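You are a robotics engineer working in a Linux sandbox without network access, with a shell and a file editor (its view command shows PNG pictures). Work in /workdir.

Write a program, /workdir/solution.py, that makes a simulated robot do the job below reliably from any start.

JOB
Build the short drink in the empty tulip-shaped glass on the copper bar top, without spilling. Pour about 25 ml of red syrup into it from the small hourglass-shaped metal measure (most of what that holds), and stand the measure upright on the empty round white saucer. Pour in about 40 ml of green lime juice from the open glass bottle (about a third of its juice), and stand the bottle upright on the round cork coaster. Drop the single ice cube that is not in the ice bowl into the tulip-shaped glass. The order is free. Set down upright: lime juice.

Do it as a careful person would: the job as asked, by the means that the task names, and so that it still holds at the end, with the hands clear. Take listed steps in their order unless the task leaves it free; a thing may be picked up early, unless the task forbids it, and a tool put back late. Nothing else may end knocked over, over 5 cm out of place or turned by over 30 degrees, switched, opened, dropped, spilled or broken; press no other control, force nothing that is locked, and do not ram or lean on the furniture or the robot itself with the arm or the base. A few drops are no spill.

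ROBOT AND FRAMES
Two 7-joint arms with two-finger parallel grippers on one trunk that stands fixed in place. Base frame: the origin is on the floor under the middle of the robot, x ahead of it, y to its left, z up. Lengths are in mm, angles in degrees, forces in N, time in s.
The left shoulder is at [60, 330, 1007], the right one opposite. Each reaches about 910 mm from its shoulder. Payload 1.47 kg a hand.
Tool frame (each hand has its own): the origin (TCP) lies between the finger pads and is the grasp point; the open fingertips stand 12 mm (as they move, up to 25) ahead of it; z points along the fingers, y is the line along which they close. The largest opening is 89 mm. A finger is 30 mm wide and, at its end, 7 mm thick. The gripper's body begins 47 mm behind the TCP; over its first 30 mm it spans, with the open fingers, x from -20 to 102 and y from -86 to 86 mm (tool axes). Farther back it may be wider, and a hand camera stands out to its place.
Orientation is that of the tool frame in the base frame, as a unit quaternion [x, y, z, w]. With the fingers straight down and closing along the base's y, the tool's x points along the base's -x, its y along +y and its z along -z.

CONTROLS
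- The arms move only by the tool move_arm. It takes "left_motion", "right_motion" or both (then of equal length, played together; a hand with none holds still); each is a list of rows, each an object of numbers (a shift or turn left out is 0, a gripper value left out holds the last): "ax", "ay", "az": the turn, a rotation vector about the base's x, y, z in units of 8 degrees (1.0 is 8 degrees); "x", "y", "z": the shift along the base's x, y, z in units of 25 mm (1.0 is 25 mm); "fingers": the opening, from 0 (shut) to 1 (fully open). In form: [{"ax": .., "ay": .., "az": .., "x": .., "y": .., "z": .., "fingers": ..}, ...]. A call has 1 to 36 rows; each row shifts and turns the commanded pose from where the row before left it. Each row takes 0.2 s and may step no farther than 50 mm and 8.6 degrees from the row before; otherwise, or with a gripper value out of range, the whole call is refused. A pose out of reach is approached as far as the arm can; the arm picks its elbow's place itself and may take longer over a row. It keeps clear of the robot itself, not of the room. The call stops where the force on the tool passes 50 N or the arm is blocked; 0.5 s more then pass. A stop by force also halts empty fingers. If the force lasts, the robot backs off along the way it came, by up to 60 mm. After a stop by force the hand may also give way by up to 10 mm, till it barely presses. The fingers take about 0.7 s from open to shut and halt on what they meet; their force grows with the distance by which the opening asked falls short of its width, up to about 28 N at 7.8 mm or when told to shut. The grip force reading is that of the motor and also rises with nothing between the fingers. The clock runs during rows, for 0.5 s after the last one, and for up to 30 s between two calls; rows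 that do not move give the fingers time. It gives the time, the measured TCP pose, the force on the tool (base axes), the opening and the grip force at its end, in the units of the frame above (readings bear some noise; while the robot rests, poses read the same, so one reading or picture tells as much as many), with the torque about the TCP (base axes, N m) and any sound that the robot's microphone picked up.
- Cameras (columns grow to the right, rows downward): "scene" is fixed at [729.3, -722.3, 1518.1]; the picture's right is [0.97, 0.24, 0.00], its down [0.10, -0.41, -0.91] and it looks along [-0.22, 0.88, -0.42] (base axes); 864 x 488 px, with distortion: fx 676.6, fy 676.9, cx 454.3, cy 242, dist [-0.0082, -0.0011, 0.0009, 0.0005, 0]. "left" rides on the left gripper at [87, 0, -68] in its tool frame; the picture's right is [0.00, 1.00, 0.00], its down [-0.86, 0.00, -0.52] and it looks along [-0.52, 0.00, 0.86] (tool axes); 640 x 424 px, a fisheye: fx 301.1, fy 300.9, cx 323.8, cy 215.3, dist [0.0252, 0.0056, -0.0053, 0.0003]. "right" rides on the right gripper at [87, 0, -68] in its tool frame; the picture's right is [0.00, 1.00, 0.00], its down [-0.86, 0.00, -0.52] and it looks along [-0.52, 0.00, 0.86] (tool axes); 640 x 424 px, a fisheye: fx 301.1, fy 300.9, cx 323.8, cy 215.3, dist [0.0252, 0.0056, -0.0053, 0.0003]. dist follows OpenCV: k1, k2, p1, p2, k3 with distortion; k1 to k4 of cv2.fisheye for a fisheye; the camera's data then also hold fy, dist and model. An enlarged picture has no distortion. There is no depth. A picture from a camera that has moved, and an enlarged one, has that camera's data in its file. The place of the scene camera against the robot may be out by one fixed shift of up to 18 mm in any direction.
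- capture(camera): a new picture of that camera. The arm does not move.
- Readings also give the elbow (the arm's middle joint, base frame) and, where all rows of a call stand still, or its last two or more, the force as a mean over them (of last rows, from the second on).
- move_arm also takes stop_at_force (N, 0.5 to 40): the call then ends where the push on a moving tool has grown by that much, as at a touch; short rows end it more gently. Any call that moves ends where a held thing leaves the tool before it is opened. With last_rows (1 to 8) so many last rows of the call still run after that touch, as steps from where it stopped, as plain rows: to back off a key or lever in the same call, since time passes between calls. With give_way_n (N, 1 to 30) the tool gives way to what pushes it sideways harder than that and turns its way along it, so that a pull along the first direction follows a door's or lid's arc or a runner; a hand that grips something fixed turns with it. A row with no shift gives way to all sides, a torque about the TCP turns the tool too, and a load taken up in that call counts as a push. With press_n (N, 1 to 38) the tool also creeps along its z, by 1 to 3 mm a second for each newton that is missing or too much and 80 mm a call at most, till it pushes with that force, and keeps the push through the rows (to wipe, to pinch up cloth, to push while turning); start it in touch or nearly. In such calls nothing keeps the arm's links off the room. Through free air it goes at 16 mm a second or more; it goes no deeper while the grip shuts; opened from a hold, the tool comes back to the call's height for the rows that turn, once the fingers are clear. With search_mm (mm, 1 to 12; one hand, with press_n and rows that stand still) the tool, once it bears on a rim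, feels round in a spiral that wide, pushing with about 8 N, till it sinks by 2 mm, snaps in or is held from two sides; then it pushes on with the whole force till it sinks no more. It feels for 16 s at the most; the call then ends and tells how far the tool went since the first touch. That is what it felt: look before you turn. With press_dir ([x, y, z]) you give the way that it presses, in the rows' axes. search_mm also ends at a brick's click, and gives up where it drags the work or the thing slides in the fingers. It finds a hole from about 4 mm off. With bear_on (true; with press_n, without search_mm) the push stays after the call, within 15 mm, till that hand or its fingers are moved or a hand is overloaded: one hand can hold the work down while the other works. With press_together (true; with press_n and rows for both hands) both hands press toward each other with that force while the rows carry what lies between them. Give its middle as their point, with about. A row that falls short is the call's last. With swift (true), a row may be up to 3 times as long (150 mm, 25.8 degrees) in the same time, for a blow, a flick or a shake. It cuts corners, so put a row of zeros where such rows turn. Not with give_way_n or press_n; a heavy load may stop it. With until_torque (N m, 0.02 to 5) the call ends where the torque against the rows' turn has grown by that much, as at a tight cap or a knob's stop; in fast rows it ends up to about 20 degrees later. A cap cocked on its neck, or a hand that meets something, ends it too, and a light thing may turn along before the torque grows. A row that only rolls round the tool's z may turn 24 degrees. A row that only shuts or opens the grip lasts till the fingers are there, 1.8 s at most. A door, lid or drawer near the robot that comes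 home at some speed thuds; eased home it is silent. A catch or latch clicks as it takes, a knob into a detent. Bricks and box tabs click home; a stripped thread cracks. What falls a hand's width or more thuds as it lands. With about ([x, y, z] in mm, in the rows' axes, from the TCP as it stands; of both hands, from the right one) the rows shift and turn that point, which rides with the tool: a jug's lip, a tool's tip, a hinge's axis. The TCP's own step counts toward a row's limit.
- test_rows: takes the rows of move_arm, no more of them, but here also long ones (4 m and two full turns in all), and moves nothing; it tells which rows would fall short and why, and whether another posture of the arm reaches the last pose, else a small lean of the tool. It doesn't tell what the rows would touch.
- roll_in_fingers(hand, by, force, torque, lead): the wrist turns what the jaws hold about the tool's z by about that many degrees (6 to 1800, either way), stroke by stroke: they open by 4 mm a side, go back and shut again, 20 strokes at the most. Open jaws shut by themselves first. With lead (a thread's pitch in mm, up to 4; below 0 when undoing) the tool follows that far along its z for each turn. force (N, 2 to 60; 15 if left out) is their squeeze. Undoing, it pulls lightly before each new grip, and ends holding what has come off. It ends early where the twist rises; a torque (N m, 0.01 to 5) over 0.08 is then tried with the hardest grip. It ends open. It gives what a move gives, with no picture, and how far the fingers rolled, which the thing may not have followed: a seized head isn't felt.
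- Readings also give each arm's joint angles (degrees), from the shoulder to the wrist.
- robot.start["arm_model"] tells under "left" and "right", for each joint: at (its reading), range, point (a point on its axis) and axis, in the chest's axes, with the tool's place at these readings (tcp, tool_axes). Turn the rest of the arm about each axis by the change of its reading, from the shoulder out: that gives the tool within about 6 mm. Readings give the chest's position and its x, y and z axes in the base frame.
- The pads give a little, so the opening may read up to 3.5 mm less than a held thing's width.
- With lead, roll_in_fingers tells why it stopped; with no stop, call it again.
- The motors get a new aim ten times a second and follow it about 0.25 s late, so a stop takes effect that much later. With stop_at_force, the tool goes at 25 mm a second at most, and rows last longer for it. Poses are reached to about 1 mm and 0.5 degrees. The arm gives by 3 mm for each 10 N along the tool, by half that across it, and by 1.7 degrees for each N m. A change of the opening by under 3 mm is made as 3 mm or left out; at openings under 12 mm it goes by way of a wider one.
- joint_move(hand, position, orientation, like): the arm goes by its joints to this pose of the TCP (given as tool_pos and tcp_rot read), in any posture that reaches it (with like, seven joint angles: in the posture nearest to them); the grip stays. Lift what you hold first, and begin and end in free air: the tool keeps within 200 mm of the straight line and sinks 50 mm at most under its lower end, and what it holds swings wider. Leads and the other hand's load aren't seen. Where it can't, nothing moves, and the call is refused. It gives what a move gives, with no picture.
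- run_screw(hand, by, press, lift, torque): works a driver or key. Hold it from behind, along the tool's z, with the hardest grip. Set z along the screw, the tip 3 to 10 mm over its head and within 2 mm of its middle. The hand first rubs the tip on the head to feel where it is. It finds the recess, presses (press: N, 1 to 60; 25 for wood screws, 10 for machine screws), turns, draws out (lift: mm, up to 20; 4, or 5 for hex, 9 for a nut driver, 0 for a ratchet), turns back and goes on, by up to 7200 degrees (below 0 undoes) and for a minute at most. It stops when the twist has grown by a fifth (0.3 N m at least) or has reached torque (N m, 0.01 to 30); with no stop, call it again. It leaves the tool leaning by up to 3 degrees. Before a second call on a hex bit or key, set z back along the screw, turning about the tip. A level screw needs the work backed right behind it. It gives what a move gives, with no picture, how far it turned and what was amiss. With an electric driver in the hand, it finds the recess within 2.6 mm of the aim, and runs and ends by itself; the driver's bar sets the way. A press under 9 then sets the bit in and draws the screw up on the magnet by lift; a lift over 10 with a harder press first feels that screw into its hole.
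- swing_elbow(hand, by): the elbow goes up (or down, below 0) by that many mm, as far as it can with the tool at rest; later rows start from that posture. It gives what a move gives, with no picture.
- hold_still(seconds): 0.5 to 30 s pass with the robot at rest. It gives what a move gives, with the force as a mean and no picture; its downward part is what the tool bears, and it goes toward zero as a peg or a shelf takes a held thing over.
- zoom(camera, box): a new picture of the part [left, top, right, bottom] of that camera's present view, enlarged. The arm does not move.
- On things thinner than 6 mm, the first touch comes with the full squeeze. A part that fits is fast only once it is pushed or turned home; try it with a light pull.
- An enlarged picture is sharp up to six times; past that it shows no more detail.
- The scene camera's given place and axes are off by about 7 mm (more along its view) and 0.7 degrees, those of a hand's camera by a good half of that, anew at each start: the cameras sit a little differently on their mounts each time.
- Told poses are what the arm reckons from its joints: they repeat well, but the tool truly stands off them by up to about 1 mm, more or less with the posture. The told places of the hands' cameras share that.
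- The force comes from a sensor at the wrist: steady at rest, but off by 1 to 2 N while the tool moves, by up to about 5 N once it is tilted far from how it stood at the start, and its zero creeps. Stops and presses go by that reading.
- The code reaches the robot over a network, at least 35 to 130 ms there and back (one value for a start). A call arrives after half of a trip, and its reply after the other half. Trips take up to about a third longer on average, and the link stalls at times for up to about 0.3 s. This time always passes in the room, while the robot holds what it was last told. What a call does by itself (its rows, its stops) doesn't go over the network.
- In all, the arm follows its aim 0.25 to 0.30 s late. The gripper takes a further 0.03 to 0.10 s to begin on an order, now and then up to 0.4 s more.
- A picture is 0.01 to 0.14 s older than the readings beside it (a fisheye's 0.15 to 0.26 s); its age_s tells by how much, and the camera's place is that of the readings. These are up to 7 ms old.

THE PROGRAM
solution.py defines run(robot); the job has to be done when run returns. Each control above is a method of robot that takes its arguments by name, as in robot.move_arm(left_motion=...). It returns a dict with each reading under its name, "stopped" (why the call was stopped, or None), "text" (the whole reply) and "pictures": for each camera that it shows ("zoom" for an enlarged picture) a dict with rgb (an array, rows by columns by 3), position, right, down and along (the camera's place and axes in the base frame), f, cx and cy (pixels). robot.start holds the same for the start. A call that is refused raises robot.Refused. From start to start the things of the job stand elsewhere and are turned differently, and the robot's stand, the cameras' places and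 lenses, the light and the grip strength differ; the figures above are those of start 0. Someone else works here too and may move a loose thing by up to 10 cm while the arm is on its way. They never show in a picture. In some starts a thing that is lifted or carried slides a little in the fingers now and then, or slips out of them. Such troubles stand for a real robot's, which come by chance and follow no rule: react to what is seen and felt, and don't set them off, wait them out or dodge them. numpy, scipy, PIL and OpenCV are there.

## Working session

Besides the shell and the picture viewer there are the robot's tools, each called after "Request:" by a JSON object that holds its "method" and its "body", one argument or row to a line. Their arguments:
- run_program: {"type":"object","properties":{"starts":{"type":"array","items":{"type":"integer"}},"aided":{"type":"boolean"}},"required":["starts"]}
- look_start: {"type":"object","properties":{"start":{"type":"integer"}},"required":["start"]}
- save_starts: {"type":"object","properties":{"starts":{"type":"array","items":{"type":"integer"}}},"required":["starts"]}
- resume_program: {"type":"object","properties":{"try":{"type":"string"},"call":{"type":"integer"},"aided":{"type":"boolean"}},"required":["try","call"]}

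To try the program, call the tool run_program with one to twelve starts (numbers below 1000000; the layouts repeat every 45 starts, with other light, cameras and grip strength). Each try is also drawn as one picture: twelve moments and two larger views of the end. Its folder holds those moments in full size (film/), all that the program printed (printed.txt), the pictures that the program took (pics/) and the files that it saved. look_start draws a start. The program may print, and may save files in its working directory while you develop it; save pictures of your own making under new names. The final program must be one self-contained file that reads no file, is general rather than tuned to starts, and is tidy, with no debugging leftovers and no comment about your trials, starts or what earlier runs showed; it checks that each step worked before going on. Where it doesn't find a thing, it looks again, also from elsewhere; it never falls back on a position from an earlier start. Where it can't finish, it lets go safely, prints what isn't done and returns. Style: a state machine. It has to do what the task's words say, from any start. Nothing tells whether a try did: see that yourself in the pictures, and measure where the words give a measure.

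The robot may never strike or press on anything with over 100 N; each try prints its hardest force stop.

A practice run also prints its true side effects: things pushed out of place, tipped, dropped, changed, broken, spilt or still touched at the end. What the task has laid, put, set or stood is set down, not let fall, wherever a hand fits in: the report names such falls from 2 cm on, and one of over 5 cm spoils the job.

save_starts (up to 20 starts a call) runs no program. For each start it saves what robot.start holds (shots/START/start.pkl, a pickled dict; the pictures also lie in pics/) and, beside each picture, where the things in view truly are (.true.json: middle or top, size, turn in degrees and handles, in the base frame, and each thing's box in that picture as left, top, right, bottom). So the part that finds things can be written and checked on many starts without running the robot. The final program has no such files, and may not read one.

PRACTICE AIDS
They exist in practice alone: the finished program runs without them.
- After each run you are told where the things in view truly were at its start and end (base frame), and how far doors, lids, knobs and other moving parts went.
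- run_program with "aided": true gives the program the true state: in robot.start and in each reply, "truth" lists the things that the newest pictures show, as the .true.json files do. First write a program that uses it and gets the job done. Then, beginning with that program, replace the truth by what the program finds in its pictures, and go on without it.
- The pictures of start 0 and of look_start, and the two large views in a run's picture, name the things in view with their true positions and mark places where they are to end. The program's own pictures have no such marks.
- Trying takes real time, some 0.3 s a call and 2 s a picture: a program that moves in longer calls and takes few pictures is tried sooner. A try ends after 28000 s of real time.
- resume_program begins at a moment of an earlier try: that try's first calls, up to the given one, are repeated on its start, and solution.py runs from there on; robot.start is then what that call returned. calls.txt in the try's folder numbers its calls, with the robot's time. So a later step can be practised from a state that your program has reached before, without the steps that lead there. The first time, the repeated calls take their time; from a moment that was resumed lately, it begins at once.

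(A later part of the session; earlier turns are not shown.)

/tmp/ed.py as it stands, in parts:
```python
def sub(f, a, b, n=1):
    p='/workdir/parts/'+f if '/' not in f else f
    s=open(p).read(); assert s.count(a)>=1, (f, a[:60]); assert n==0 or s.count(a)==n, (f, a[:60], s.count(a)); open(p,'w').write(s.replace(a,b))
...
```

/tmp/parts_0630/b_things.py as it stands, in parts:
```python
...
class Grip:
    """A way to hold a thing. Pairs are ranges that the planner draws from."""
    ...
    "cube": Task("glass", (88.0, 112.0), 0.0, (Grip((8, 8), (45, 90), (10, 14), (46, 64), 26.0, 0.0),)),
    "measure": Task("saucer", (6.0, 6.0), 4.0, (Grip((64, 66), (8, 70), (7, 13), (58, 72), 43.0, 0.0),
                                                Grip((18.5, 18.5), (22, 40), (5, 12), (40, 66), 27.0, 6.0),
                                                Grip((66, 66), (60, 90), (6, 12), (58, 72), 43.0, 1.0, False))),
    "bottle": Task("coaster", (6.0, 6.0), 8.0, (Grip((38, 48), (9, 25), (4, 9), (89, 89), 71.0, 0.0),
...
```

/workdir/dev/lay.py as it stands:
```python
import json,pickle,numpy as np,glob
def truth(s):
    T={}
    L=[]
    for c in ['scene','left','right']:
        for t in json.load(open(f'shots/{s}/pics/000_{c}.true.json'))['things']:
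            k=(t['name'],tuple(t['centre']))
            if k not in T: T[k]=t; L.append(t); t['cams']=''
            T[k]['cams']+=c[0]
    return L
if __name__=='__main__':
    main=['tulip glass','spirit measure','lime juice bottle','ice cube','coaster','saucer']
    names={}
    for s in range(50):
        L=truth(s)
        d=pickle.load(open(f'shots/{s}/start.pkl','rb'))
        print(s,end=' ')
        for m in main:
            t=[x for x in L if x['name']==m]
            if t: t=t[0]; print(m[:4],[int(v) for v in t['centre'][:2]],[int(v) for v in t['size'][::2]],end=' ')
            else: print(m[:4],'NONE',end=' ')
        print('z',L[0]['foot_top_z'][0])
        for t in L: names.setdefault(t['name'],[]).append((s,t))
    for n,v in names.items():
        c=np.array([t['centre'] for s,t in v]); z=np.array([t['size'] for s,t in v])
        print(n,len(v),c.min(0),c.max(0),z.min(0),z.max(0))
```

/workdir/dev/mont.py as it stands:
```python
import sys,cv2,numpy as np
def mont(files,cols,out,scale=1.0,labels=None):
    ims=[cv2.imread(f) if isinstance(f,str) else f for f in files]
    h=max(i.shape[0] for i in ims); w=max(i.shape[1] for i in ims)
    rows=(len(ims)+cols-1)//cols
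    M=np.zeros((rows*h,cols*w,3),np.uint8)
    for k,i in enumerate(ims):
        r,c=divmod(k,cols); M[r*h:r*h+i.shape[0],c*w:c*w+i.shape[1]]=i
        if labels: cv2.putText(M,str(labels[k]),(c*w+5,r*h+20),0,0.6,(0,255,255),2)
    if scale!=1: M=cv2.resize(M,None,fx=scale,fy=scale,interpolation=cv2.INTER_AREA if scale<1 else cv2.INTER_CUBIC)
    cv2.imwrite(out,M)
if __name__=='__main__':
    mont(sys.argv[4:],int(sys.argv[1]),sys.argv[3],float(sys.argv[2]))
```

```bash
cd /workdir; cat parts/g_survey.py; cat dev/x_job.py dev/x_from.py dev/x_exp.py dev/build.py dev/offplan.py /tmp/ed.py
```

```text
# ---------------------------------------------------------------- what stands on the bar top

COPPER, WHITE, CORK, LIME = (0.0, 0.0, 0.0), (-0.33, -0.35, 0.36), (-0.15, -0.05, 0.25), (-0.22, -0.02, -0.06)


@dataclass(frozen=True)
class Look:
    """How a thing is known from above. Tints are log(red/green), log(green/blue) and half the log brightness."""
    ring: tuple         # height and radius of its plainest rim
    tints: tuple        # (height, radius, tint against the bar top) of circles on or round it
    least: float        # score from which it counts as found


LOOKS = {
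    "coaster": Look((6, 50), ((6, 35, CORK),), 0.3),
    "saucer": Look((20, 74.5), ((12, 55, WHITE),), 0.35),
    "glass": Look((110, 34), ((105, 20, COPPER),), 0.19),
    "measure": Look((88, 21.5), (), 0.24),
    "bottle": Look((169, 24), ((169, 14, COPPER), (14, 18, LIME)), 0.17),
    "cube": Look((25, 14), ((22, 7, WHITE), (0, 34, COPPER)), 0.15),
}


class Sweep:
    """Lays the edges of many views on level planes; they add up only at the height where they truly are."""

    CELL, LOW, SHAPE = 2.0, np.array([280.0, -780.0]), (400, 790)
    HEIGHTS = np.arange(0.0, 270.0, 4.0)
    FULL = np.float32(500)      # edges are kept as whole numbers, of which this one stands for 1

    def __init__(self, views):
        self.views, self.layers, self.corners = views, [], []
        for view in views:
            grid = plane_grid(view.position[:2] - 680.0, view.position[:2] + 680.0, self.CELL)
            clear = ndimage.minimum_filter(view.shows(grid), 4)
            left, top, width, height = cv2.boundingRect(clear.astype(np.uint8))
            grid, clear = (part[top:top + height + 1, left:left + width + 1] for part in (grid, clear))
            layer = np.dstack([edge_field(view.sample(view.logs, grid)), clear]) * clear[..., None]
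            self.layers.append(np.round(layer * self.FULL).astype(np.int16))
            self.corners.append(grid[0, 0, :2].copy())
        middle = plane_grid((450.0, -500.0), (900.0, 500.0), 10.0)
        self.copper = {hand: np.median(np.concatenate([view.sample(view.logs, middle)[view.shows(middle)]
                                                       for view in views if view.camera == hand]), 0) for hand in HANDS}

    def _mapping(self, i, height):
        eye = self.views[i].position
        scale = (eye[2] - TABLE) / (eye[2] - TABLE - height)
        offset = (eye[:2] + (self.LOW - eye[:2]) * scale - self.corners[i]) / self.CELL
        return np.array([[scale, 0.0, offset[1]], [0.0, scale, offset[0]]])

    def _laid(self, layer, i, height):
        return cv2.warpAffine(layer, self._mapping(i, height), self.SHAPE[::-1], flags=cv2.INTER_LINEAR | cv2.WARP_INVERSE_MAP)

    def total(self, height):
        """The sum of the edges on this plane, and the number of views that show each spot."""
        total = sum(self._laid(layer, i, height) for i, layer in enumerate(self.layers)) / self.FULL
        return total[..., :2], total[..., 2]

    def rings(self, height, radius):
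        """How clearly a level ring of this size shows round each spot."""
        edges, count = self.total(height)
        reach = int(radius / self.CELL) + 4
        x, y = np.mgrid[-reach:reach + 1, -reach:reach + 1] * self.CELL
        band, twice = np.exp(-((np.hypot(x, y) - radius) / 2.0) ** 2), 2 * np.arctan2(y, x)
        return sum(cv2.filter2D(edges[..., i] / (count + 2.0), -1, band * wave(twice) / band.sum())
                   for i, wave in enumerate((np.cos, np.sin)))

    def tint(self, points):
        """The usual tint that the steeper views show at these points."""
        logs = [view.sample(view.logs, points[None])[0][view.shows(points[None])[0] & (unit(view.position - points)[:, 2] > 0.6)]
                - self.copper[view.camera] for view in self.views]
        logs = np.concatenate(logs) @ np.array([[1, -1, 0], [0, 1, -1], [1 / 6, 1 / 6, 1 / 6]]).T
        return np.median(logs, 0) if len(logs) else np.full(3, np.inf)

    def find(self, name, stands=(), last=None):
        """The foot and the turn of a thing that stands on the bar top or on one of these stands; None if it is not seen.

        Where the thing was last, its outline is enough to know it by.
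        """
        look, best = LOOKS[name], (LOOKS[name].least, None)
        for base in (0.0, STAND_HEIGHT)[:1 + bool(stands)]:
            rings = self.rings(look.ring[0] + base, look.ring[1])
            for _ in range(5):
                clarity, index = peak(rings)
                cv2.circle(rings, (int(index[1]), int(index[0])), 15, 0.0, -1)
                foot = on_table(self.LOW + index * self.CELL, base)
                top = foot + look.ring[0] * UP
                views = [view for view in self.views if view.shows(np.array([[foot, top]])).all()]
                if not views or any(np.linalg.norm(foot - stand) < 35.0 for stand in stands) != (base > 0):
                    continue
                views.sort(key=lambda view: np.linalg.norm(view.position - top))
                fitted, yaw, match = fit_standing(views[:6], name, foot, reach=4.0, yaw_reach=45.0)
                amiss = sum(np.sum((self.tint(foot + z * UP + r * heading(np.arange(0, 360, 20.0))) - tint) ** 2)
                            for z, r, tint in look.tints)
                stayed = last is not None and np.linalg.norm(foot - last) < 10.0
                score = (clarity + match) / 2 * (1.0 if stayed else np.exp(-amiss / 0.45 ** 2))
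                if score > best[0]:
                    best = score, ((foot + fitted) / 2, yaw)
        return best[1]

    def cube_in(self, glass, level):
        """Whether the steeper views show an ice cube on the drink."""
        top = glass + level * UP
        shares = [cube_share(drink_top(view, glass, level)) for view in self.views
                  if view.shows(top[None, None]).all() and unit(view.position - top)[2] > 0.7]
        return bool(shares) and np.median(shares) > CUBE_SHARE

    def clutter(self, things):
        """The height of all but these things, on the grid of the room; what no view shows counts as tall."""
        solid = self.agreement()
        front = np.argmax(np.median(solid[0, :130, 190:-190], 1)) + 6       # the near edge of the bar top
        solid = solid > 0.8 * self.FULL
        solid[self.HEIGHTS < 14.0] = solid[:, :front] = False
        level, row, column = np.nonzero(solid)
        points = on_table(self.LOW + np.c_[row, column] * self.CELL, self.HEIGHTS[level])
        solid[solid] = np.all([SHAPES[name].distance(foot, points) > 12.0 for name, foot in things.items()], 0)
        clusters = ndimage.label(ndimage.maximum_filter(solid, (3, 4, 4)))[0][solid]
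        solid[solid] = np.bincount(clusters)[clusters] >= 60
        tops = np.zeros(self.SHAPE, np.float32)
        for level, height in enumerate(self.HEIGHTS):
            rims = cv2.morphologyEx(solid[level:].any(0).astype(np.uint8), cv2.MORPH_CLOSE, np.ones((9, 9)))
            for rim in cv2.findContours(rims, cv2.RETR_EXTERNAL, cv2.CHAIN_APPROX_SIMPLE)[0]:
                one_thing = cv2.minEnclosingCircle(rim)[1] * self.CELL < 65.0
                cv2.fillPoly(tops, [cv2.convexHull(rim) if one_thing else rim], height * 1.12)
        tops[front:][self.total(16.0)[1][front:] < 2] = TALLEST
        rows, columns = (np.round((axis - low) / self.CELL).astype(int) for axis, low in zip(Room.GRID, self.LOW))
        heights = cv2.dilate(tops, np.ones((2, 2)))[np.ix_(rows.clip(0, self.SHAPE[0] - 1), columns.clip(0, self.SHAPE[1] - 1))]
        return np.minimum(heights, TALLEST)

    def agreement(self):
        """For each height, how well the views agree on edges; each edge counts only where it fits best."""
        strengths, rivals = np.empty((len(self.HEIGHTS), *self.SHAPE), np.int16), []
        for height, strength in zip(self.HEIGHTS, strengths):
            edges, count = self.total(height)
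            strength[:] = self.FULL * np.hypot(edges[..., 0], edges[..., 1]) / np.sqrt(count + 2.0)
        for i, layer in enumerate(self.layers):
            rivals.append(np.zeros(layer.shape[:2], np.int16))
            for height, strength in zip(self.HEIGHTS, strengths):
                np.maximum(rivals[i], cv2.warpAffine(strength, self._mapping(i, height), layer.shape[1::-1]), out=rivals[i])
        for height, strength in zip(self.HEIGHTS, strengths):
            total = np.zeros((*self.SHAPE, 3), np.float32)
            for i, (layer, rival) in enumerate(zip(self.layers, rivals)):
                laid = self._laid(layer, i, height)
                laid[strength <= np.float32(0.85) * self._laid(rival, i, height), :2] = 0
                total += laid
            strength[:] = np.hypot(total[..., 0], total[..., 1]) / np.sqrt(total[..., 2] / self.FULL + 2.0)
        return strengths
import pickle, time, traceback
NAMES = {'glass':'tulip glass','measure':'spirit measure','bottle':'lime juice bottle','cube':'ice cube','coaster':'coaster','saucer':'saucer'}
LOG = open('log.txt', 'w'); T0 = time.time(); NCALL = [0]; TRUTH = {}; SHOTS = []; JOB = []; STEPS = []
np.set_printoptions(precision=1, suppress=True, linewidth=200)
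def log(*a): print('%4.0f #%d t%.1f' % (time.time()-T0, NCALL[0], JOB[0].rig.state['clock'] if JOB else 0), *a, file=LOG, flush=True)
def foot_of(n):
    t = TRUTH.get(NAMES[n]); return None if t is None else np.r_[t['centre'][:2], t['foot_top_z'][0]]
def note_truth(r):
    for t in r.get('truth', []):
        key = t['name'] if t['name'] in NAMES.values() else (t['name'], round(t['centre'][0], -1), round(t['centre'][1], -1))
        if key == 'ice cube' and t['centre'][2] > 975 and t['centre'][1] < -700: continue
        held = NAMES[JOB[0].hold.name] if JOB and JOB[0].hold else None
        if key in NAMES.values() and key in TRUTH and np.linalg.norm(np.subtract(t['centre'], TRUTH[key]['centre'])) > 2.5 and key not in (held, 'ice cube'): log('   MOVED', key, TRUTH[key]['centre'], t['centre'])
        TRUTH[key] = t
def spy(owner, name):
    def deco(f):
        old = owner[name] if isinstance(owner, dict) else getattr(owner, name)
        new = lambda *a, **k: f(old, *a, **k)
        owner.__setitem__(name, new) if isinstance(owner, dict) else setattr(owner, name, new)
    return deco
G = run.__globals__
@spy(Rig, 'call')
def _(old, self, control, **k):
    try: r = old(self, control, **k)
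    except Trouble as e: log('   refused', str(e)[:160]); raise
    note_truth(r); NCALL[0] += 1
    JOINTS.append((NCALL[0], control, k, {h: (self.joints(h), *self.pose(h), self.opening(h), self.state[h+'_gripper_force']) for h in HANDS}))
    extra = [x for x in r['text'].split('\n') if x and not x.startswith(('right_', 'chest', 'left_', 'clock', 'left joints allow', 'right joints allow')) and control not in ('capture', 'zoom')]
    extra = [x[:130] for x in extra if 'as much as was asked' not in x]
    if extra: log('   ', control, extra)
    return r
@spy(Rig, 'joint_step')
def _(old, self, hand, q):
    q0 = self.joints(hand); off = old(self, hand, q); STEPS.append((hand, q0, q, self.joints(hand), off))
    if off > 25: log('   step', hand, 'to', np.degrees(q), 'got', np.degrees(self.joints(hand)), 'off %.0f' % off)
    return off
@spy(Scout, 'view')
def _(old, self, hand, picture):
    v = old(self, hand, picture); h = JOB[0].hold
    SHOTS.append(dict(picture, hand=hand, state=STATE[0], call=NCALL[0], clock=self.rig.state['clock'], balls=v.balls, poses={s: self.rig.pose(s) for s in HANDS},
        truth={k: TRUTH.get(n) for k, n in NAMES.items()}, hold=h and (h.name, h.hand, {k: h.plan[k][0] for k in ('foot', 'pitch') if len(h.plan)})))
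    return v
@spy(Scout, 'aim')
def _(old, self, hand, eye, *a):
    ok = old(self, hand, eye, *a)
    if not ok: log('   no aim', hand, eye)
    return ok
@spy(Scout, 'watch')
def _(old, self, hand, targets, room, balls, outlines):
    old(self, hand, targets, room, balls, outlines); p, R = self.rig.pose(hand); eye = p+R@CAMERA_AT; d = eye-targets.mean(0)
    log('   watch', hand, 'away %.0f elev %.0f from %.0f hidden %.2f' % (np.linalg.norm(d), np.degrees(np.arcsin(unit(d)[2])), bearing(d), hidden_share(eye[None], targets, room, balls)[0]))
@spy(G, 'fit_standing')
def _(old, views, name, foot, *a, **k):
    r = old(views, name, foot, *a, **k)
    if k.get('reach', 0) > 10: log('   confirm', name, 'match %.2f' % r[2], 'off', (r[0]-foot)[:2], 'err', None if foot_of(name) is None else (r[0]-foot_of(name))[:2])
    return r
@spy(G, 'fit_held')
def _(old, view, name, place, rot, foot):
    r = old(view, name, place, rot, foot); t = TRUTH.get(NAMES[name]); h = JOB[0].hold; up = tool_axes(0.0, h.plan['pitch'][0])[2]
    log('   held', name, 'match %.2f swing %.1f foot' % (r[2], r[1]), r[0]-foot, *(() if t is None else ('| true tilt', t['tilt'], 'middle', (t['centre']-JOB[0].rig.pose(h.hand)[0])@rot-foot-up*SHAPES[name].height/2)))
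    return r
@spy(G, 'drink_level')
def _(old, view, glass, colour):
    z = old(view, glass, colour); h = JOB[0].hold; R = JOB[0].rig.pose(h.hand)[1]
    log('   level %.1f = %.1f ml, tilt %.1f' % (z, SHAPES['glass'].volume_at(z), np.degrees(np.arccos((R@tool_axes(0.0, h.plan['pitch'][0])[2])[2]))))
    return z
@spy(G, 'cube_share')
def _(old, *a):
    r = old(*a); log('   cube share %.2f' % r); return r
TOPS = []
@spy(G, 'drink_top')
def _(old, *a):
    r = old(*a); TOPS.append(r)
    if STATE[0] == 'drop' and len(TOPS) > 1: log('   top changed %.2f, pale before %.2f after %.2f' % (np.mean(np.abs(r-TOPS[-2]).max(1) > 0.2), *(np.mean(t[:, 1] > np.percentile(t[:, 1], 20)+0.5) for t in TOPS[-2:])))
    return r
@spy(Sweep, 'find')
def _(old, self, name, *a):
    r = old(self, name, *a); log('   find', name, r and r[0], 'err', None if r is None or foot_of(name) is None else (r[0]-foot_of(name))[:2]); return r
@spy(Sweep, 'clutter')
def _(old, self, things):
    H = old(self, things); HEIGHTS[0] = H.astype(np.uint16); np.save('heights%d.npy' % NCALL[0], H.astype(np.float16)); return H
@spy(G, 'plan_moves')
def _(old, *a):
    mv = old(*a); pickle.dump((a[1].things, a[1].cube_yaw, a[2:5]), open('plan%d.pkl' % NCALL[0], 'wb'))
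    log('   plan', ' | '.join(f"{m.name[0]}{m.hand[0].upper()}{'P' if m.pours else ''}>{'S' if m.spot is None else m.spot[:2].astype(int)} w{m.plan['width'][0]:.0f} p{m.plan['pitch'][0]:.0f} c{m.plan['cost'][0]:.1f}" for m in mv or [])); return mv
@spy(Rig, 'lower')
def _(old, self, hand, place, rot):
    old(self, hand, place, rot); log('   lowered', self.pose(hand)[0]-place)
STATE = ['']; HEIGHTS = [None]; SNAPS = {}; JOINTS = []
def plain(b): return None if b is None else {k: np.array(v) for k, v in b.items()}
def snapshot(job, state):
    h = job.hold
    SNAPS[NCALL[0]] = pickle.dumps(dict(state=state, heights=HEIGHTS[0], room=job.room and (job.room.things, job.room.cube_yaw), errors=job.scout.errors, rests=job.scout.rests,
        job={k: v for k, v in vars(job).items() if k not in ('rig', 'scout', 'room', 'moves', 'hold', 'survey')},
        moves=[(m.name, m.pours, m.spot, m.hand, plain(m.plan)) for m in job.moves or []],
        hold=h and {k: plain(v) if k in ('plan', 'hint') else v for k, v in vars(h).items() if k not in ('rig', 'scout', 'room')}))
    pickle.dump(SNAPS, open('snaps.pkl', 'wb'))
def _state(name):
    @spy(Job, name)
    def _(old, self):
        snapshot(self, name); STATE[0] = name; h = self.hold; log(name.upper(), *((h.name, h.hand, 'width %.1f' % self.rig.opening(h.hand)) if h else ()))
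        try: return old(self)
        except Trouble as e: log('  TROUBLE', e); raise
for _s in State:
    if _s is not State.DONE: _state(_s.name.lower())
def run(robot):
    job = MAKE(robot); JOB.append(job); note_truth(robot.start)
    try:
        job.run(); log('END', job.to_pour, job.to_stand); EXTRA(job)
    except Exception: log(traceback.format_exc()[-900:]); raise
    finally:
        pickle.dump((SHOTS, job.scout.errors, TRUTH, STEPS), open('shots.pkl', 'wb')); pickle.dump(JOINTS, open('joints.pkl', 'wb'))
def EXTRA(job): pass
def MAKE(robot): return Job(robot)
def MAKE(robot):
    d = '/workdir/runs/' + FROM[0]; n = FROM[1]; start = int(FROM[0].split('start')[1]); NCALL[0] = n
    robot.start = {**pickle.load(open(f'/workdir/shots/{start}/start.pkl', 'rb')), **robot.hold_still(seconds=0.5), 'pictures': pickle.load(open(f'/workdir/shots/{start}/start.pkl', 'rb'))['pictures']}
    job = Job(robot)
    try: s = pickle.loads(pickle.load(open(d + '/snaps.pkl', 'rb'))[n])
    except FileNotFoundError:
        things, yaw, (_, to_pour, to_stand) = pickle.load(open(d + f'/plan{n}.pkl', 'rb'))
        s = dict(state='plan', heights=np.load(d + f'/heights{n}.npy'), room=(things, yaw), errors=pickle.load(open(d + '/shots.pkl', 'rb'))[1],
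                 rests={h: job.rig.joints(h) for h in HANDS}, job=dict(to_pour=to_pour, to_stand=to_stand), moves=[], hold=None)
    HEIGHTS[0] = s['heights']; vars(job).update(s['job']); job.scout.errors, job.scout.rests = s['errors'], s['rests']
    job.room = s['room'] and Room(Room.field_of(s['heights'].astype(np.float32)), *s['room'])
    job.moves = [Move(*m[:4], Batch(m[4])) for m in s['moves']]
    if s['hold']:
        job.hold = Hold.__new__(Hold); vars(job.hold).update({k: Batch(v) if k in ('plan', 'hint') and v else v for k, v in s['hold'].items()}, rig=job.rig, scout=job.scout, room=job.room)
    first = [State[s['state'].upper()]]; survey = job.survey
    job.survey = lambda: first.pop() if first else survey()
    return job
FROM = '036_start21', 107
TASKS['measure'] = replace(TASKS['measure'], grips=TASKS['measure'].grips[0:1])
def bring(self):
    hold=self.hold; hand=hold.hand; rig=self.rig
    def show(tag):
        p=rig.pose(hand)[0]; t=TRUTH['spirit measure']; return '%s w%.1f F%.0f %s t%d y%d'%(tag,rig.opening(hand),rig.state[hand+'_gripper_force'],np.array(t['centre'])-p,t['tilt'],t['yaw'])
    place,rot=upright_pose(hold.plan,hold.origin,hold.plan['grasp_yaw']); w=hold.plan['width'][0]
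    try:
        for i in range(16):
            out=[show('a')]
            rig.glide(hand,place+120*UP,rot,BRIMFUL); out.append(show('b'))
            rig.glide(hand,place+1*UP,rot,BRIMFUL); out.append(show('c'))
            rig.fingers(hand,w+3,w+8,w+8); rig.fingers(hand,w+3,w,w-3,w-6,0,0)
            rig.glide(hand,place+25*UP,rot,BRIMFUL); log(*out)
    except Trouble as e: log(e,show('x'))
    return State.DONE
Job.bring = bring
import sys,glob
# usage: build.py [dev files...]  -> solution.py
parts=[p for p in sorted(glob.glob('parts/*.py'))]
skip=[a[1:] for a in sys.argv[1:] if a.startswith('-')]
src=''.join(open(p).read().rstrip('\n')+'\n\n\n' for p in parts if p.split('/')[1][0] not in skip).rstrip('\n')+'\n'
for f in sys.argv[1:]:
    if not f.startswith('-'): src+='\n\n'+open(f).read()
open('solution.py','w').write(src); compile(src,'solution.py','exec'); print(len(src.split('\n')),'lines')
import sys,time,pickle; sys.path.insert(0,'dev')
for f in ['a_head','b_things','c_arm','d_plan']: exec(open(f'parts/{f}.py').read())
from lay import truth
NAMES={'glass':'tulip glass','measure':'spirit measure','bottle':'lime juice bottle','cube':'ice cube','coaster':'coaster','saucer':'saucer'}
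CLUT=[(438,390,33,156),(438,390,50,197),(489,486,29,165),(489,486,10,196),(525,-288,29,165),(525,-288,10,196),(406,516,36,172),(472,-182,42,70),(666,-156,51,154),(627,485,51,154),(515,-420,47,175),(450,-535,43,128),(665,-375,41,120),(418,-310,60,14),(531,643,100,50),(460,-660,50,250),(630,-635,35,156)]
def layout(s):
    L=truth(s); off=np.array([t for t in L if t['name']=='mint sprig'][0]['centre'][:2])-[438,390]
    at={k:on_table([t for t in L if t['name']==v][0]['centre'][:2]) for k,v in NAMES.items()}
    return at,[(np.array(c[:2])+off,c[2],c[3]) for c in CLUT],[t for t in L if t['name']=='ice cube'][0]['yaw']
def heights(cl,m=3):
    H=np.zeros((len(Room.GRID[0]),len(Room.GRID[1])))
    for c,r,h in cl: H=np.maximum(H,h*(np.hypot(Room.GRID[0][:,None]-c[0],Room.GRID[1]-c[1])<r+m))
    return H
def show(mv): return ' | '.join(f"{m.name[0]}{m.hand[0].upper()}{'P' if m.pours else ''}>{'S' if m.spot is None else m.spot[:2].astype(int)} w{m.plan['width'][0]:.0f} p{m.plan['pitch'][0]:.0f} c{m.plan['cost'][0]:.1f}"+(f" h{m.plan['stand_at'][0,2]-TABLE:.0f}" if m.name=='cube' else '') for m in mv or [])
if __name__=='__main__':
  rng=np.random.default_rng(0)
  d=pickle.load(open(f'shots/0/start.pkl','rb'))
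  arms={h:Arm(d['arm_model'][h],np.array(d['chest position']),rng) for h in HANDS}
  for s in map(int,sys.argv[1:]):
    at,cl,cy=layout(s); t0=time.time()
    room=Room(Room.field_of(heights(cl)),at,cy)
    mv=plan_moves(arms,room,dict(left=None,right=None),['measure','bottle'],TASKS)
    print(f'{s:2d}',show(mv),'%.0fs'%(time.time()-t0),flush=True)
def sub(f, a, b, n=1):
    p='/workdir/parts/'+f if '/' not in f else f
    s=open(p).read(); assert s.count(a)>=1, (f, a[:60]); assert n==0 or s.count(a)==n, (f, a[:60], s.count(a)); open(p,'w').write(s.replace(a,b))
def between(f, a, b, new):
    p='/workdir/parts/'+f if '/' not in f else f
    s=open(p).read(); i=s.index(a); j=len(s) if b is None else s.index(b,i); open(p,'w').write(s[:i]+new+s[j:])
```

```bash
cd /workdir; export OMP_NUM_THREADS=1 OPENBLAS_NUM_THREADS=1
python3 - <<'E'
exec(open('/tmp/ed.py').read())
sub('b_things.py','''(Grip((64, 66), (8, 70), (7, 13), (58, 72), 43.0, 0.0),
                                                Grip((18.5, 18.5), (22, 40), (5, 12), (40, 66), 27.0, 6.0),
                                                Grip((66, 66), (60, 90), (6, 12), (58, 72), 43.0, 1.0, False))),''',
'''(Grip((18.5, 18.5), (22, 40), (5, 12), (40, 66), 27.0, 0.0),
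                                                Grip((64, 66), (8, 70), (7, 13), (58, 72), 43.0, 9.0),
                                                Grip((66, 66), (60, 90), (6, 12), (58, 72), 43.0, 10.0, False))),''')
E
(timeout 560 python3 dev/offplan.py $(seq 0 2 44) > /tmp/o0.txt 2>&1 &) ; timeout 560 python3 dev/offplan.py $(seq 1 2 44) > /tmp/o1.txt 2>&1; sleep 10; sort -n /tmp/o0.txt /tmp/o1.txt
```

```text
 0 mRP>S w27 p30 c7.4 | bRP>S w71 p18 c6.6 | cR>S w26 p69 c3.8 h108 15s
 1 mLP>S w27 p23 c4.6 | bLP>S w71 p18 c4.5 | cL>S w26 p46 c3.3 h96 17s
 2 mLP>S w27 p34 c8.7 | bLP>S w71 p21 c6.8 | cR>S w26 p48 c3.1 h93 14s
 3 mRP>S w43 p13 c20.5 | bLP>S w71 p19 c4.3 | cR>S w26 p46 c3.5 h95 36s
 4 mLP>S w27 p39 c4.6 | bLP>S w71 p17 c4.8 | cR>S w26 p46 c3.6 h93 14s
 5 mRP>S w27 p33 c5.4 | bRP>S w71 p20 c5.0 | cR>S w26 p46 c3.9 h96 12s
 6 mLP>S w27 p39 c5.0 | bLP>S w71 p19 c4.8 | cR>S w26 p48 c3.6 h95 14s
 7 mRP>S w27 p30 c4.9 | bLP>S w71 p11 c4.6 | cR>S w26 p45 c3.5 h96 17s
 8 mLP>S w27 p40 c5.0 | bLP>S w71 p9 c5.2 | cR>S w26 p50 c3.5 h99 14s
 9 bL>[557  90] w71 p15 c1.1 | mLP>S w27 p26 c5.3 | bLP>[557   0] w71 p17 c3.6 | cL>S w26 p50 c3.5 h97 | bR>S w50 p20 c3.9 55s
10 mLP>S w27 p38 c4.6 | bLP>S w71 p14 c5.1 | cR>S w26 p48 c3.6 h95 12s
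11 mLP>S w27 p33 c7.1 | bLP>S w71 p21 c7.4 | cR>S w26 p48 c3.4 h93 12s
12 mLP>S w27 p24 c4.4 | bLP>S w71 p21 c5.5 | cR>S w26 p51 c3.6 h97 16s
13 mLP>S w27 p38 c6.6 | bLP>S w71 p19 c4.9 | cL>S w26 p79 c3.9 h103 14s
14 mLP>S w27 p37 c4.8 | bLP>S w71 p20 c5.5 | cL>S w26 p57 c3.7 h96 15s
15 mLP>S w27 p38 c4.8 | bRP>S w71 p19 c5.2 | cR>S w26 p51 c3.4 h95 15s
16 mLP>S w27 p38 c4.5 | bLP>S w71 p19 c5.2 | cL>S w26 p54 c3.8 h95 16s
17 mRP>[569 -87] w27 p26 c7.1 | mL>S w27 p23 c3.6 | bRP>S w71 p17 c8.9 | cR>S w26 p46 c5.2 h99 17s
18 mLP>S w27 p40 c6.9 | bRP>S w71 p15 c5.3 | cL>S w26 p46 c3.4 h93 14s
19 mLP>S w27 p27 c5.2 | bLP>S w71 p15 c5.6 | cR>S w26 p49 c3.3 h94 14s
20 bR>[557 -36] w50 p58 c1.9 | mLP>S w27 p23 c4.4 | bLP>S w71 p21 c4.8 | cR>S w26 p54 c4.0 h95 26s
21 mLP>S w27 p39 c4.3 | bLP>S w71 p12 c5.7 | cR>S w26 p53 c3.7 h94 10s
22 mLP>S w27 p38 c4.8 | bLP>S w71 p20 c8.7 | cR>S w26 p45 c3.4 h94 13s
23 mRP>S w27 p32 c4.6 | bRP>S w71 p24 c8.0 | cR>S w26 p46 c3.7 h99 12s
24 mLP>S w27 p31 c6.1 | bLP>S w71 p19 c5.4 | cR>S w26 p49 c3.6 h96 14s
25 mLP>S w27 p39 c5.7 | bLP>S w71 p20 c5.1 | cL>S w26 p50 c4.3 h107 14s
26 mLP>S w27 p36 c4.2 | bRP>S w71 p20 c7.1 | cR>S w26 p66 c3.6 h105 14s
27 mLP>S w27 p40 c4.9 | bRP>S w71 p21 c4.8 | cL>S w26 p46 c3.3 h94 14s
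28 mLP>S w27 p38 c4.7 | bRP>S w71 p19 c5.8 | cL>S w26 p77 c7.8 h99 11s
29 mLP>S w27 p37 c4.9 | bLP>S w71 p17 c4.8 | cL>S w26 p60 c3.5 h97 16s
30 mLP>S w27 p38 c5.2 | bRP>S w71 p10 c5.3 | cL>S w26 p51 c3.4 h92 16s
31 mRP>S w27 p37 c4.7 | bRP>S w71 p21 c6.0 | cR>S w26 p47 c3.4 h98 12s
32  122s
33 mLP>S w27 p28 c7.5 | bRP>S w71 p21 c5.0 | cR>S w26 p52 c3.6 h96 15s
34 mRP>S w27 p27 c8.0 | bLP>S w71 p14 c4.8 | cR>S w26 p46 c3.6 h92 14s
35 mRP>[649 192] w27 p37 c9.3 | bLP>S w71 p18 c4.4 | cL>S w26 p45 c3.6 h97 | mR>[559 -88] w27 p32 c1.1 | mL>S w27 p26 c6.3 62s
36 mLP>S w27 p38 c4.8 | bLP>S w71 p17 c4.5 | cR>S w26 p70 c4.4 h106 14s
37 mLP>S w27 p38 c4.6 | bLP>S w71 p21 c5.7 | cR>S w26 p45 c3.3 h95 13s
38 mLP>S w27 p36 c5.6 | bLP>S w71 p17 c4.8 | cL>S w26 p45 c3.5 h95 14s
39 mLP>S w27 p36 c4.6 | bLP>S w71 p20 c4.7 | cR>S w26 p53 c3.6 h96 14s
40 mLP>S w27 p36 c4.7 | bLP>S w71 p19 c4.4 | cR>S w26 p59 c4.0 h106 14s
41 mLP>S w27 p26 c4.2 | bLP>S w71 p23 c8.3 | cR>S w26 p49 c3.4 h95 14s
43 mLP>S w43 p57 c16.1 | bLP>S w71 p18 c5.0 | cR>S w26 p46 c3.4 h94 11s
```

View /workdir/start0/pics/000_scene.png

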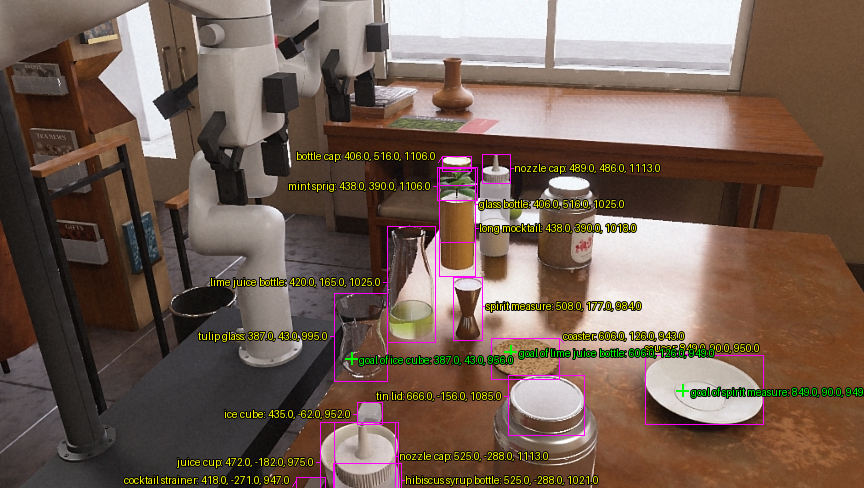

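```bash
cd /workdir; cat dev/env.py /tmp/lv.py; grep -v "no aim" runs/036_start20/log.txt | cut -c1-230 | head -120
```

```text
import pickle,sys,time,glob; sys.path.insert(0,'/workdir/dev')
for f in sorted(glob.glob('/workdir/parts/*.py')): exec(compile(open(f).read(),f,'exec'))
from mont import mont
np.set_printoptions(precision=1,suppress=True,linewidth=180)
NAMES={'glass':'tulip glass','measure':'spirit measure','bottle':'lime juice bottle','cube':'ice cube','coaster':'coaster','saucer':'saucer'}
def shots(run): return pickle.load(open(f'/workdir/runs/{run}/shots.pkl','rb'))
def surveyed(run): return pickle.load(open(f'/workdir/runs/{run}/survey.pkl','rb'))
def true_heights(T,m=3):
    H=np.zeros((len(Room.GRID[0]),len(Room.GRID[1])))
    for k,t in T.items():
        if isinstance(k,tuple) and t.get('foot_top_z',[0,0])[1]>TABLE:
            c=t['centre']; r=max(t['size'][:2])/2
            H=np.maximum(H,(t['foot_top_z'][1]-TABLE)*(np.hypot(Room.GRID[0][:,None]-c[0],Room.GRID[1]-c[1])<r+m))
    return H
def true_things(T): return {k:np.r_[T[v]['centre'][:2],T[v]['foot_top_z'][0]] for k,v in NAMES.items()}
_ARMS={}
def arms_of(st):
    if not _ARMS: _ARMS.update({h:Arm(st['arm_model'][h],np.array(st['chest position']),np.random.default_rng(0)) for h in HANDS})
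    return _ARMS
def to_view(s,arms):
    balls=[]
    for h in HANDS:
        c,r,_,_=arms[h].body(s['joints'][h],s.get('openings',{}).get(h,89.))
        if h==s['hand']:
            p,R=s['pose']; hb,hr=hand_balls(s.get('openings',{}).get(h,89.)); c[len(Arm.LINKS):]=p+hb@R.T
            keep=np.ones(len(r),bool); keep[len(Arm.LINKS):len(Arm.LINKS)+2]=False; c,r=c[keep],r[keep]
        balls.append(np.c_[c,r+2])
    return View(s,s['hand'],np.concatenate(balls))
def load_views(run):
    views,T,st=surveyed(run); arms=arms_of(st)
    return [to_view(s,arms) for s in views],T,st
import os
def calibrated(run):
    V,T,st=load_views(run); f=f'/workdir/runs/{run}/mount.pkl'
    if not os.path.exists(f): pickle.dump(mount_errors(V),open(f,'wb'))
    E=pickle.load(open(f,'rb'))
    return [v.mount(E[v.camera]) for v in V],T,st,E
def job_shots(run):
    S,E,T,ST=pickle.load(open(f'/workdir/runs/{run}/shots.pkl','rb')); return S,E,T,ST
def job_view(s,E): return View(s,s['hand'],s['balls']).mount(E[s['hand']])
def true_foot(s,n): t=s['truth'][n]; return np.r_[t['centre'][:2],t['foot_top_z'][0]]
def scatter(x,y,c,lx='',ly='',size=560):
    im=np.full((size,size,3),255,np.uint8); x0,x1,y0,y1=x.min(),x.max(),y.min(),y.max()
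    cols=cv2.applyColorMap(np.clip(c*255,0,255).astype(np.uint8)[:,None],cv2.COLORMAP_TURBO)[:,0]
    for i in np.argsort(c): cv2.circle(im,(int(20+(x[i]-x0)/(x1-x0)*(size-40)),int(size-20-(y[i]-y0)/(y1-y0)*(size-50))),3,cols[i].tolist(),-1)
    cv2.putText(im,f'{lx} {x0:.0f}..{x1:.0f}  {ly} {y0:.0f}..{y1:.0f}',(5,16),0,0.55,(0,0,0),1); cv2.rectangle(im,(0,0),(size-1,size-1),(0,0,0)); return im
exec(open('/workdir/dev/env.py').read())
ims=[];labs=[]
for a in sys.argv[1:]:
    run,calls=a.split(':'); S,E,T,ST=job_shots(run); calls=list(map(int,calls.split(',')))
    last=None
    for s in S:
        if s['call'] not in calls: continue
        v=job_view(s,E); tf=true_foot(s,'glass')
        if last is None or np.linalg.norm(last-v.position)>1: g=fit_standing([v],'glass',tf,reach=18.)[0]; last=v.position
        z=drink_level(v,g,DRINK_COLOURS['bottle']); z2=drink_level(v,g,DRINK_COLOURS['measure'])
        c=v.project(g+52*UP); r=np.linalg.norm(v.project(g+115*UP)-c)*1.55; k=600/(2*r)
        im=cv2.warpAffine(s['rgb'][...,::-1],np.array([[k,0,300-k*c[0]],[0,k,300-k*c[1]]]),(600,600),flags=cv2.INTER_CUBIC)
        def dots(P,col):
            for p in (v.project(P)-c)*k+300: cv2.circle(im,(int(p[0]*8),int(p[1]*8)),8,col,-1,cv2.LINE_AA,3)
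        dots(g+SHAPES['glass'].lines(v.position-g)[0][::2],(0,255,0))
        dots(g+(z+MENISCUS)*UP+SHAPES['glass'].bore_at(max(z,17))*heading(np.arange(0,360,12.)),(255,255,0))
        ims.append(im); labs.append('%s %d g%.1f r%.1f'%(run[-7:],s['call'],z,z2))
mont(ims,3,'view/a.png',labels=labs)
   2 #0 t0.0 SURVEY
  18 #18 t22.7    step right to [-112.7  -49.8   14.3  118.3   63.   112.9  -82.8] got [-105.6  -48.5   12.3  118.8   60.3  108.6  -80.5] off 28
 177 #108 t133.4    find coaster [795.3  44.  940. ] err [-0.7 -0. ]
 183 #108 t133.4    find saucer [896.8 310.2 940. ] err [-1.2  0.2]
 188 #108 t133.4    find glass [408.  -10.2 940. ] err [-1.  -0.2]
 193 #108 t133.4    find measure [724.6 145.5 940. ] err [-1.4  0.5]
 199 #108 t133.4    find bottle [633.7 144.6 940. ] err [-1.3 -0.4]
 210 #108 t133.4    find cube [ 396.  -115.5  940. ] err [-1.   0.5]
 281 #108 t133.4 PLAN
 334 #108 t133.4    plan bL>[555 -25] w50 p43 c1.8 | mLP>S w43 p40 c4.9 | bLP>S w71 p14 c4.5 | cR>S w26 p47 c4.1
 334 #108 t133.4 TAKE
 351 #114 t172.2    confirm bottle match 0.34 off [-0.6 -0.3] err [-1.8 -0.7]
 357 #117 t180.6 DELIVER bottle left width 49.2
 364 #120 t187.7 STAND bottle left width 49.2
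 369 #121 t192.2    lowered [ 0.1 -0.5  1.3]
 376 #125 t197.7    confirm bottle match 0.32 off [-0.3 -2.1] err [-1.3 -0.6]
 383 #128 t203.9 TAKE
 397 #136 t215.4    confirm measure match 0.47 off [-0.  -0.7] err [-1.5 -0.2]
 410 #139 t224.0 BRING measure left width 42.3
 446 #142 t242.2 POUR measure left width 41.6
 462 #146 t250.0    watch right away 645 elev 28 from -116 hidden 0.00
 463 #147 t250.0    confirm glass match 0.32 off [-1.4 -4.6] err [-2.4 -4.8]
 464 #148 t250.0    held measure match 0.21 swing 1.6 foot [-13.2   0.    7.7] | true tilt 1 middle [ 1.6 -0.1  2.3]
 466 #149 t250.0    level 0.0 = 0.0 ml, tilt 0.2
 489 #154 t259.2    level 20.3 = 29.3 ml, tilt 0.3
 499 #157 t264.9 DELIVER measure left width 41.2
 544 #161 t288.0 STAND measure left width 41.2
 554 #163 t293.5    watch right away 810 elev 33 from -114 hidden 0.00
 556 #164 t293.5    confirm saucer match 0.57 off [ 0.1 -2. ] err [-1.1 -1.8]
 575 #167 t303.7    lowered [-0.1 -0.4  4.6]
 584 #171 t309.4    confirm measure match 0.35 off [5.7 9.6] err [-1.5 -0.2]
 584 #171 t309.4   TROUBLE the measure is not seen where it was
 584 #171 t309.4 RECOVER measure left width 70.8
 594 #176 t318.0 SURVEY
 617 #191 t337.8    step left to [-133.5  -49.9   15.8  120.4   60.8  115.2  -84.3] got [-125.7  -48.6   13.4  121.1   58.   110.3  -81.7] off 31
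 619 #192 t339.0    step left to [-127.2  -60.9   12.5  125.6   70.4  120.8  -82.9] got [-119.7  -59.8   11.4  126.    67.5  114.9  -80.7] off 34
 623 #195 t342.4    step left to [-125.4  -46.3    6.4  113.1   61.8  113.8  -76.1] got [-118.2  -45.8    4.3  113.4   59.   109.8  -74. ] off 27
 767 #282 t449.4    find coaster [795.2  44.1 940. ] err [-0.8  0.1]
 768 #282 t449.4    find saucer [896.7 310.2 940. ] err [-1.3  0.2]
 769 #282 t449.4    find glass [408.  -10.5 940. ] err [-1.  -0.5]
 771 #282 t449.4    find measure [903.6 320.1 946. ] err [-0.4  0.1]
 772 #282 t449.4    find bottle [555.9 -26.9 940. ] err [-1.1  0.1]
 774 #282 t449.4    find cube [ 395.7 -116.   940. ] err [-1.3  0. ]
 799 #282 t449.4 PLAN
 811 #282 t449.4    plan bLP>S w71 p17 c4.5 | cL>S w26 p61 c4.3
 811 #282 t449.4 TAKE
 849 #287 t487.0    confirm bottle match 0.40 off [ 0.4 -0.8] err [-0.8 -0.7]
 855 #290 t494.3 BRING bottle left width 70.4
 864 #292 t502.1 POUR bottle left width 70.4
 872 #297 t509.7    watch right away 619 elev 40 from -105 hidden 0.00
 873 #298 t509.7    confirm glass match 0.28 off [ 0.8 -4. ] err [-0.2 -4.5]
 874 #299 t509.7    held bottle match 0.36 swing 12.9 foot [ 9.7 -0.   8.6] | true tilt 0 middle [-0.1  0.3 -1.2]
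 881 #303 t516.7 BRING bottle left width 70.4
 884 #303 t516.7   TROUBLE no way to pour from the bottle
 884 #303 t516.7 RECOVER bottle left width 70.4
 903 #311 t537.2    lowered [-0.  -0.4 12.7]
 916 #316 t547.5 SURVEY
 936 #331 t565.9    step right to [-112.9  -53.9   12.8  120.3   60.7  114.4  -81.8] got [-106.1  -52.9   11.1  120.9   58.1  110.   -79.3] off 29
 944 #334 t573.2    step left to [-123.1  -81.4   -5.7  127.2   73.1  146.4  -67.5] got [  54.3  -45.4   -1.6  111.4  143.4  -77.6 -136.2] off 524
 956 #342 t581.9    refused joint_move was refused: it found no way there; nothing moved
 956 #342 t581.9    step left to [103.6  11.9 -83.   85.8  51.2  30.1 -33.8] got [  59.3  -13.2  -15.    86.7  149.9  -68.7 -142.5] off inf
 999 #372 t620.5    step right to [ -78.2  -46.    20.4  110.9   66.7  134.1 -104.6] got [ -71.4  -44.6   18.5  111.5   64.4  129.8 -102.5] off 26
1059 #410 t666.3    find coaster [795.2  44.  940. ] err [-0.8  0. ]
1060 #410 t666.3    find saucer [896.7 310.2 940. ] err [-1.3  0.2]
1061 #410 t666.3    find glass [408.1 -10.2 940. ] err [-0.9 -0.2]
1062 #410 t666.3    find measure [903.4 320.  946. ] err [-0.6 -0. ]
1063 #410 t666.3    find bottle [554.1 -29.1 940. ] err [-1.9 -0.1]
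1065 #410 t666.3    find cube [ 395.9 -116.1  940. ] err [-1.1 -0.1]
1085 #410 t666.3 PLAN
1097 #410 t666.3    plan bLP>S w71 p17 c4.6 | cR>S w26 p49 c4.6
1097 #410 t666.3 TAKE
1134 #415 t703.5    confirm bottle match 0.38 off [1.1 0.8] err [-0.8  0.7]
1145 #418 t711.8 BRING bottle left width 68.8
1159 #419 t720.3    MOVED tulip glass [409.0, -10.0, 995.0] [-5338.0, 10748.0, -60051.0]
1159 #420 t720.3     move_arm ['heard: crash']
1163 #421 t721.8 POUR bottle left width 68.8
1173 #424 t728.2    watch right away 693 elev 36 from -87 hidden 0.00
1177 #425 t728.2    confirm glass match 0.09 off [-13.3  -4.7] err [  5732.8 -10762.9]
1177 #425 t728.2   TROUBLE the glass is not seen where it was
1177 #425 t728.2 RECOVER bottle left width 68.8
1212 #434 t747.5    lowered [-0.   0.  24.5]
1232 #439 t759.0 SURVEY
1485 #535 t876.7    find coaster [795.   43.9 940. ] err [-1.  -0.1]
1487 #535 t876.7    find saucer [896.7 310.2 940. ] err [-1.3  0.2]
1488 #535 t876.7    find glass None err None
1489 #535 t876.7    find measure [903.5 320.1 946. ] err [-0.5  0.1]
1490 #535 t876.7    find bottle [550.3 -34.5 940. ] err [-1.7 -0.5]
1492 #535 t876.7    find cube [ 396.2 -115.9  940. ] err [-0.8  0.1]
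1531 #545 t899.1    step left to [-130.   -47.1   14.5  113.4   62.   121.6  -89.3] got [-122.1  -45.8   12.2  113.9   59.   116.8  -87.1] off 30
1554 #553 t910.5    step right to [-128.6  -60.3   11.4  119.7   65.1  135.6  -92. ] got [-91.2 -56.5   5.  123.4  52.7 109.9 -77.5] off 161
1560 #555 t911.6    refused joint_move was refused: it found no way there; nothing moved
1560 #555 t911.6    step left to [-121.9  -73.1   -6.4  118.7   60.8  146.4  -75.6] got [-122.   -45.7   12.1  113.9   59.   116.8  -86.9] off inf
1561 #555 t911.6    refused joint_move was refused: it found no way there; nothing moved
1561 #555 t911.6    step left to [-121.9  -73.1   -6.4  118.7   60.8  146.4  -75.6] got [-122.   -45.7   12.1  113.9   59.   116.8  -86.9] off inf
1563 #555 t911.6    refused joint_move was refused: it found no way there; nothing moved
1563 #555 t911.6    step left to [-121.9  -73.1   -6.4  118.7   60.8  146.4  -75.6] got [-122.   -45.7   12.1  113.9   59.   116.8  -86.9] off inf
1565 #555 t911.6    refused joint_move was refused: it found no way there; nothing moved
1565 #555 t911.6    step left to [-121.9  -73.1   -6.4  118.7   60.8  146.4  -75.6] got [-122.   -45.7   12.1  113.9   59.   116.8  -86.9] off inf
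1566 #555 t911.6    refused joint_move was refused: it found no way there; nothing moved
1566 #555 t911.6    step left to [-121.9  -73.1   -6.4  118.7   60.8  146.4  -75.6] got [-122.   -45.7   12.1  113.9   59.   116.8  -86.9] off inf
1568 #555 t911.6    refused joint_move was refused: it found no way there; nothing moved
1568 #555 t911.6    step left to [-121.9  -73.1   -6.4  118.7   60.8  146.4  -75.6] got [-122.   -45.7   12.1  113.9   59.   116.8  -86.9] off inf
1571 #556 t916.3    step left to [-108.5  -55.6    5.7  108.2   55.6  144.1  -96.9] got [-102.2  -55.4    5.   109.    54.2  140.   -93.4] off 26
1764 #637 t1013.5    find glass [ 664.  -372.8  940. ] err [  6002.  -11120.8]
1776 #637 t1013.5 PLAN
1892 #637 t1013.5    plan 
2247 #637 t1013.5    plan 
2247 #637 t1013.5   TROUBLE no way was found to do the job
2247 #637 t1013.5 RECOVER
2247 #637 t1013.5 SURVEY
2328 #651 t1060.5    step right to [-110.   -48.5   10.3  122.5   61.3  115.8  -97.3] got [-102.9  -48.     7.6  123.2   59.   111.4  -95. ] off 27
2442 #697 t1113.1    step right to [-88.  -54.8  11.2 116.7  64.6 136.8 -96.8] got [-81.2 -54.1  10.  117.4  62.7 132.  -94. ] off 28
2532 #733 t1153.4    find coaster [795.1  44.2 940. ] err [-0.9  0.2]
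2533 #733 t1153.4    find saucer [896.7 310.3 940. ] err [-1.3  0.3]
2533 #733 t1153.4    find glass [ 662.3 -373.1  940. ] err [  6000.3 -11121.1]
2534 #733 t1153.4    find measure [903.5 320.1 946. ] err [-0.5  0.1]
2535 #733 t1153.4    find bottle [550.2 -34.7 940. ] err [-1.8 -0.7]
2536 #733 t1153.4    find cube [ 396.  -115.8  940. ] err [-1.   0.2]
2552 #733 t1153.4 PLAN
2721 #733 t1153.4    plan 
```

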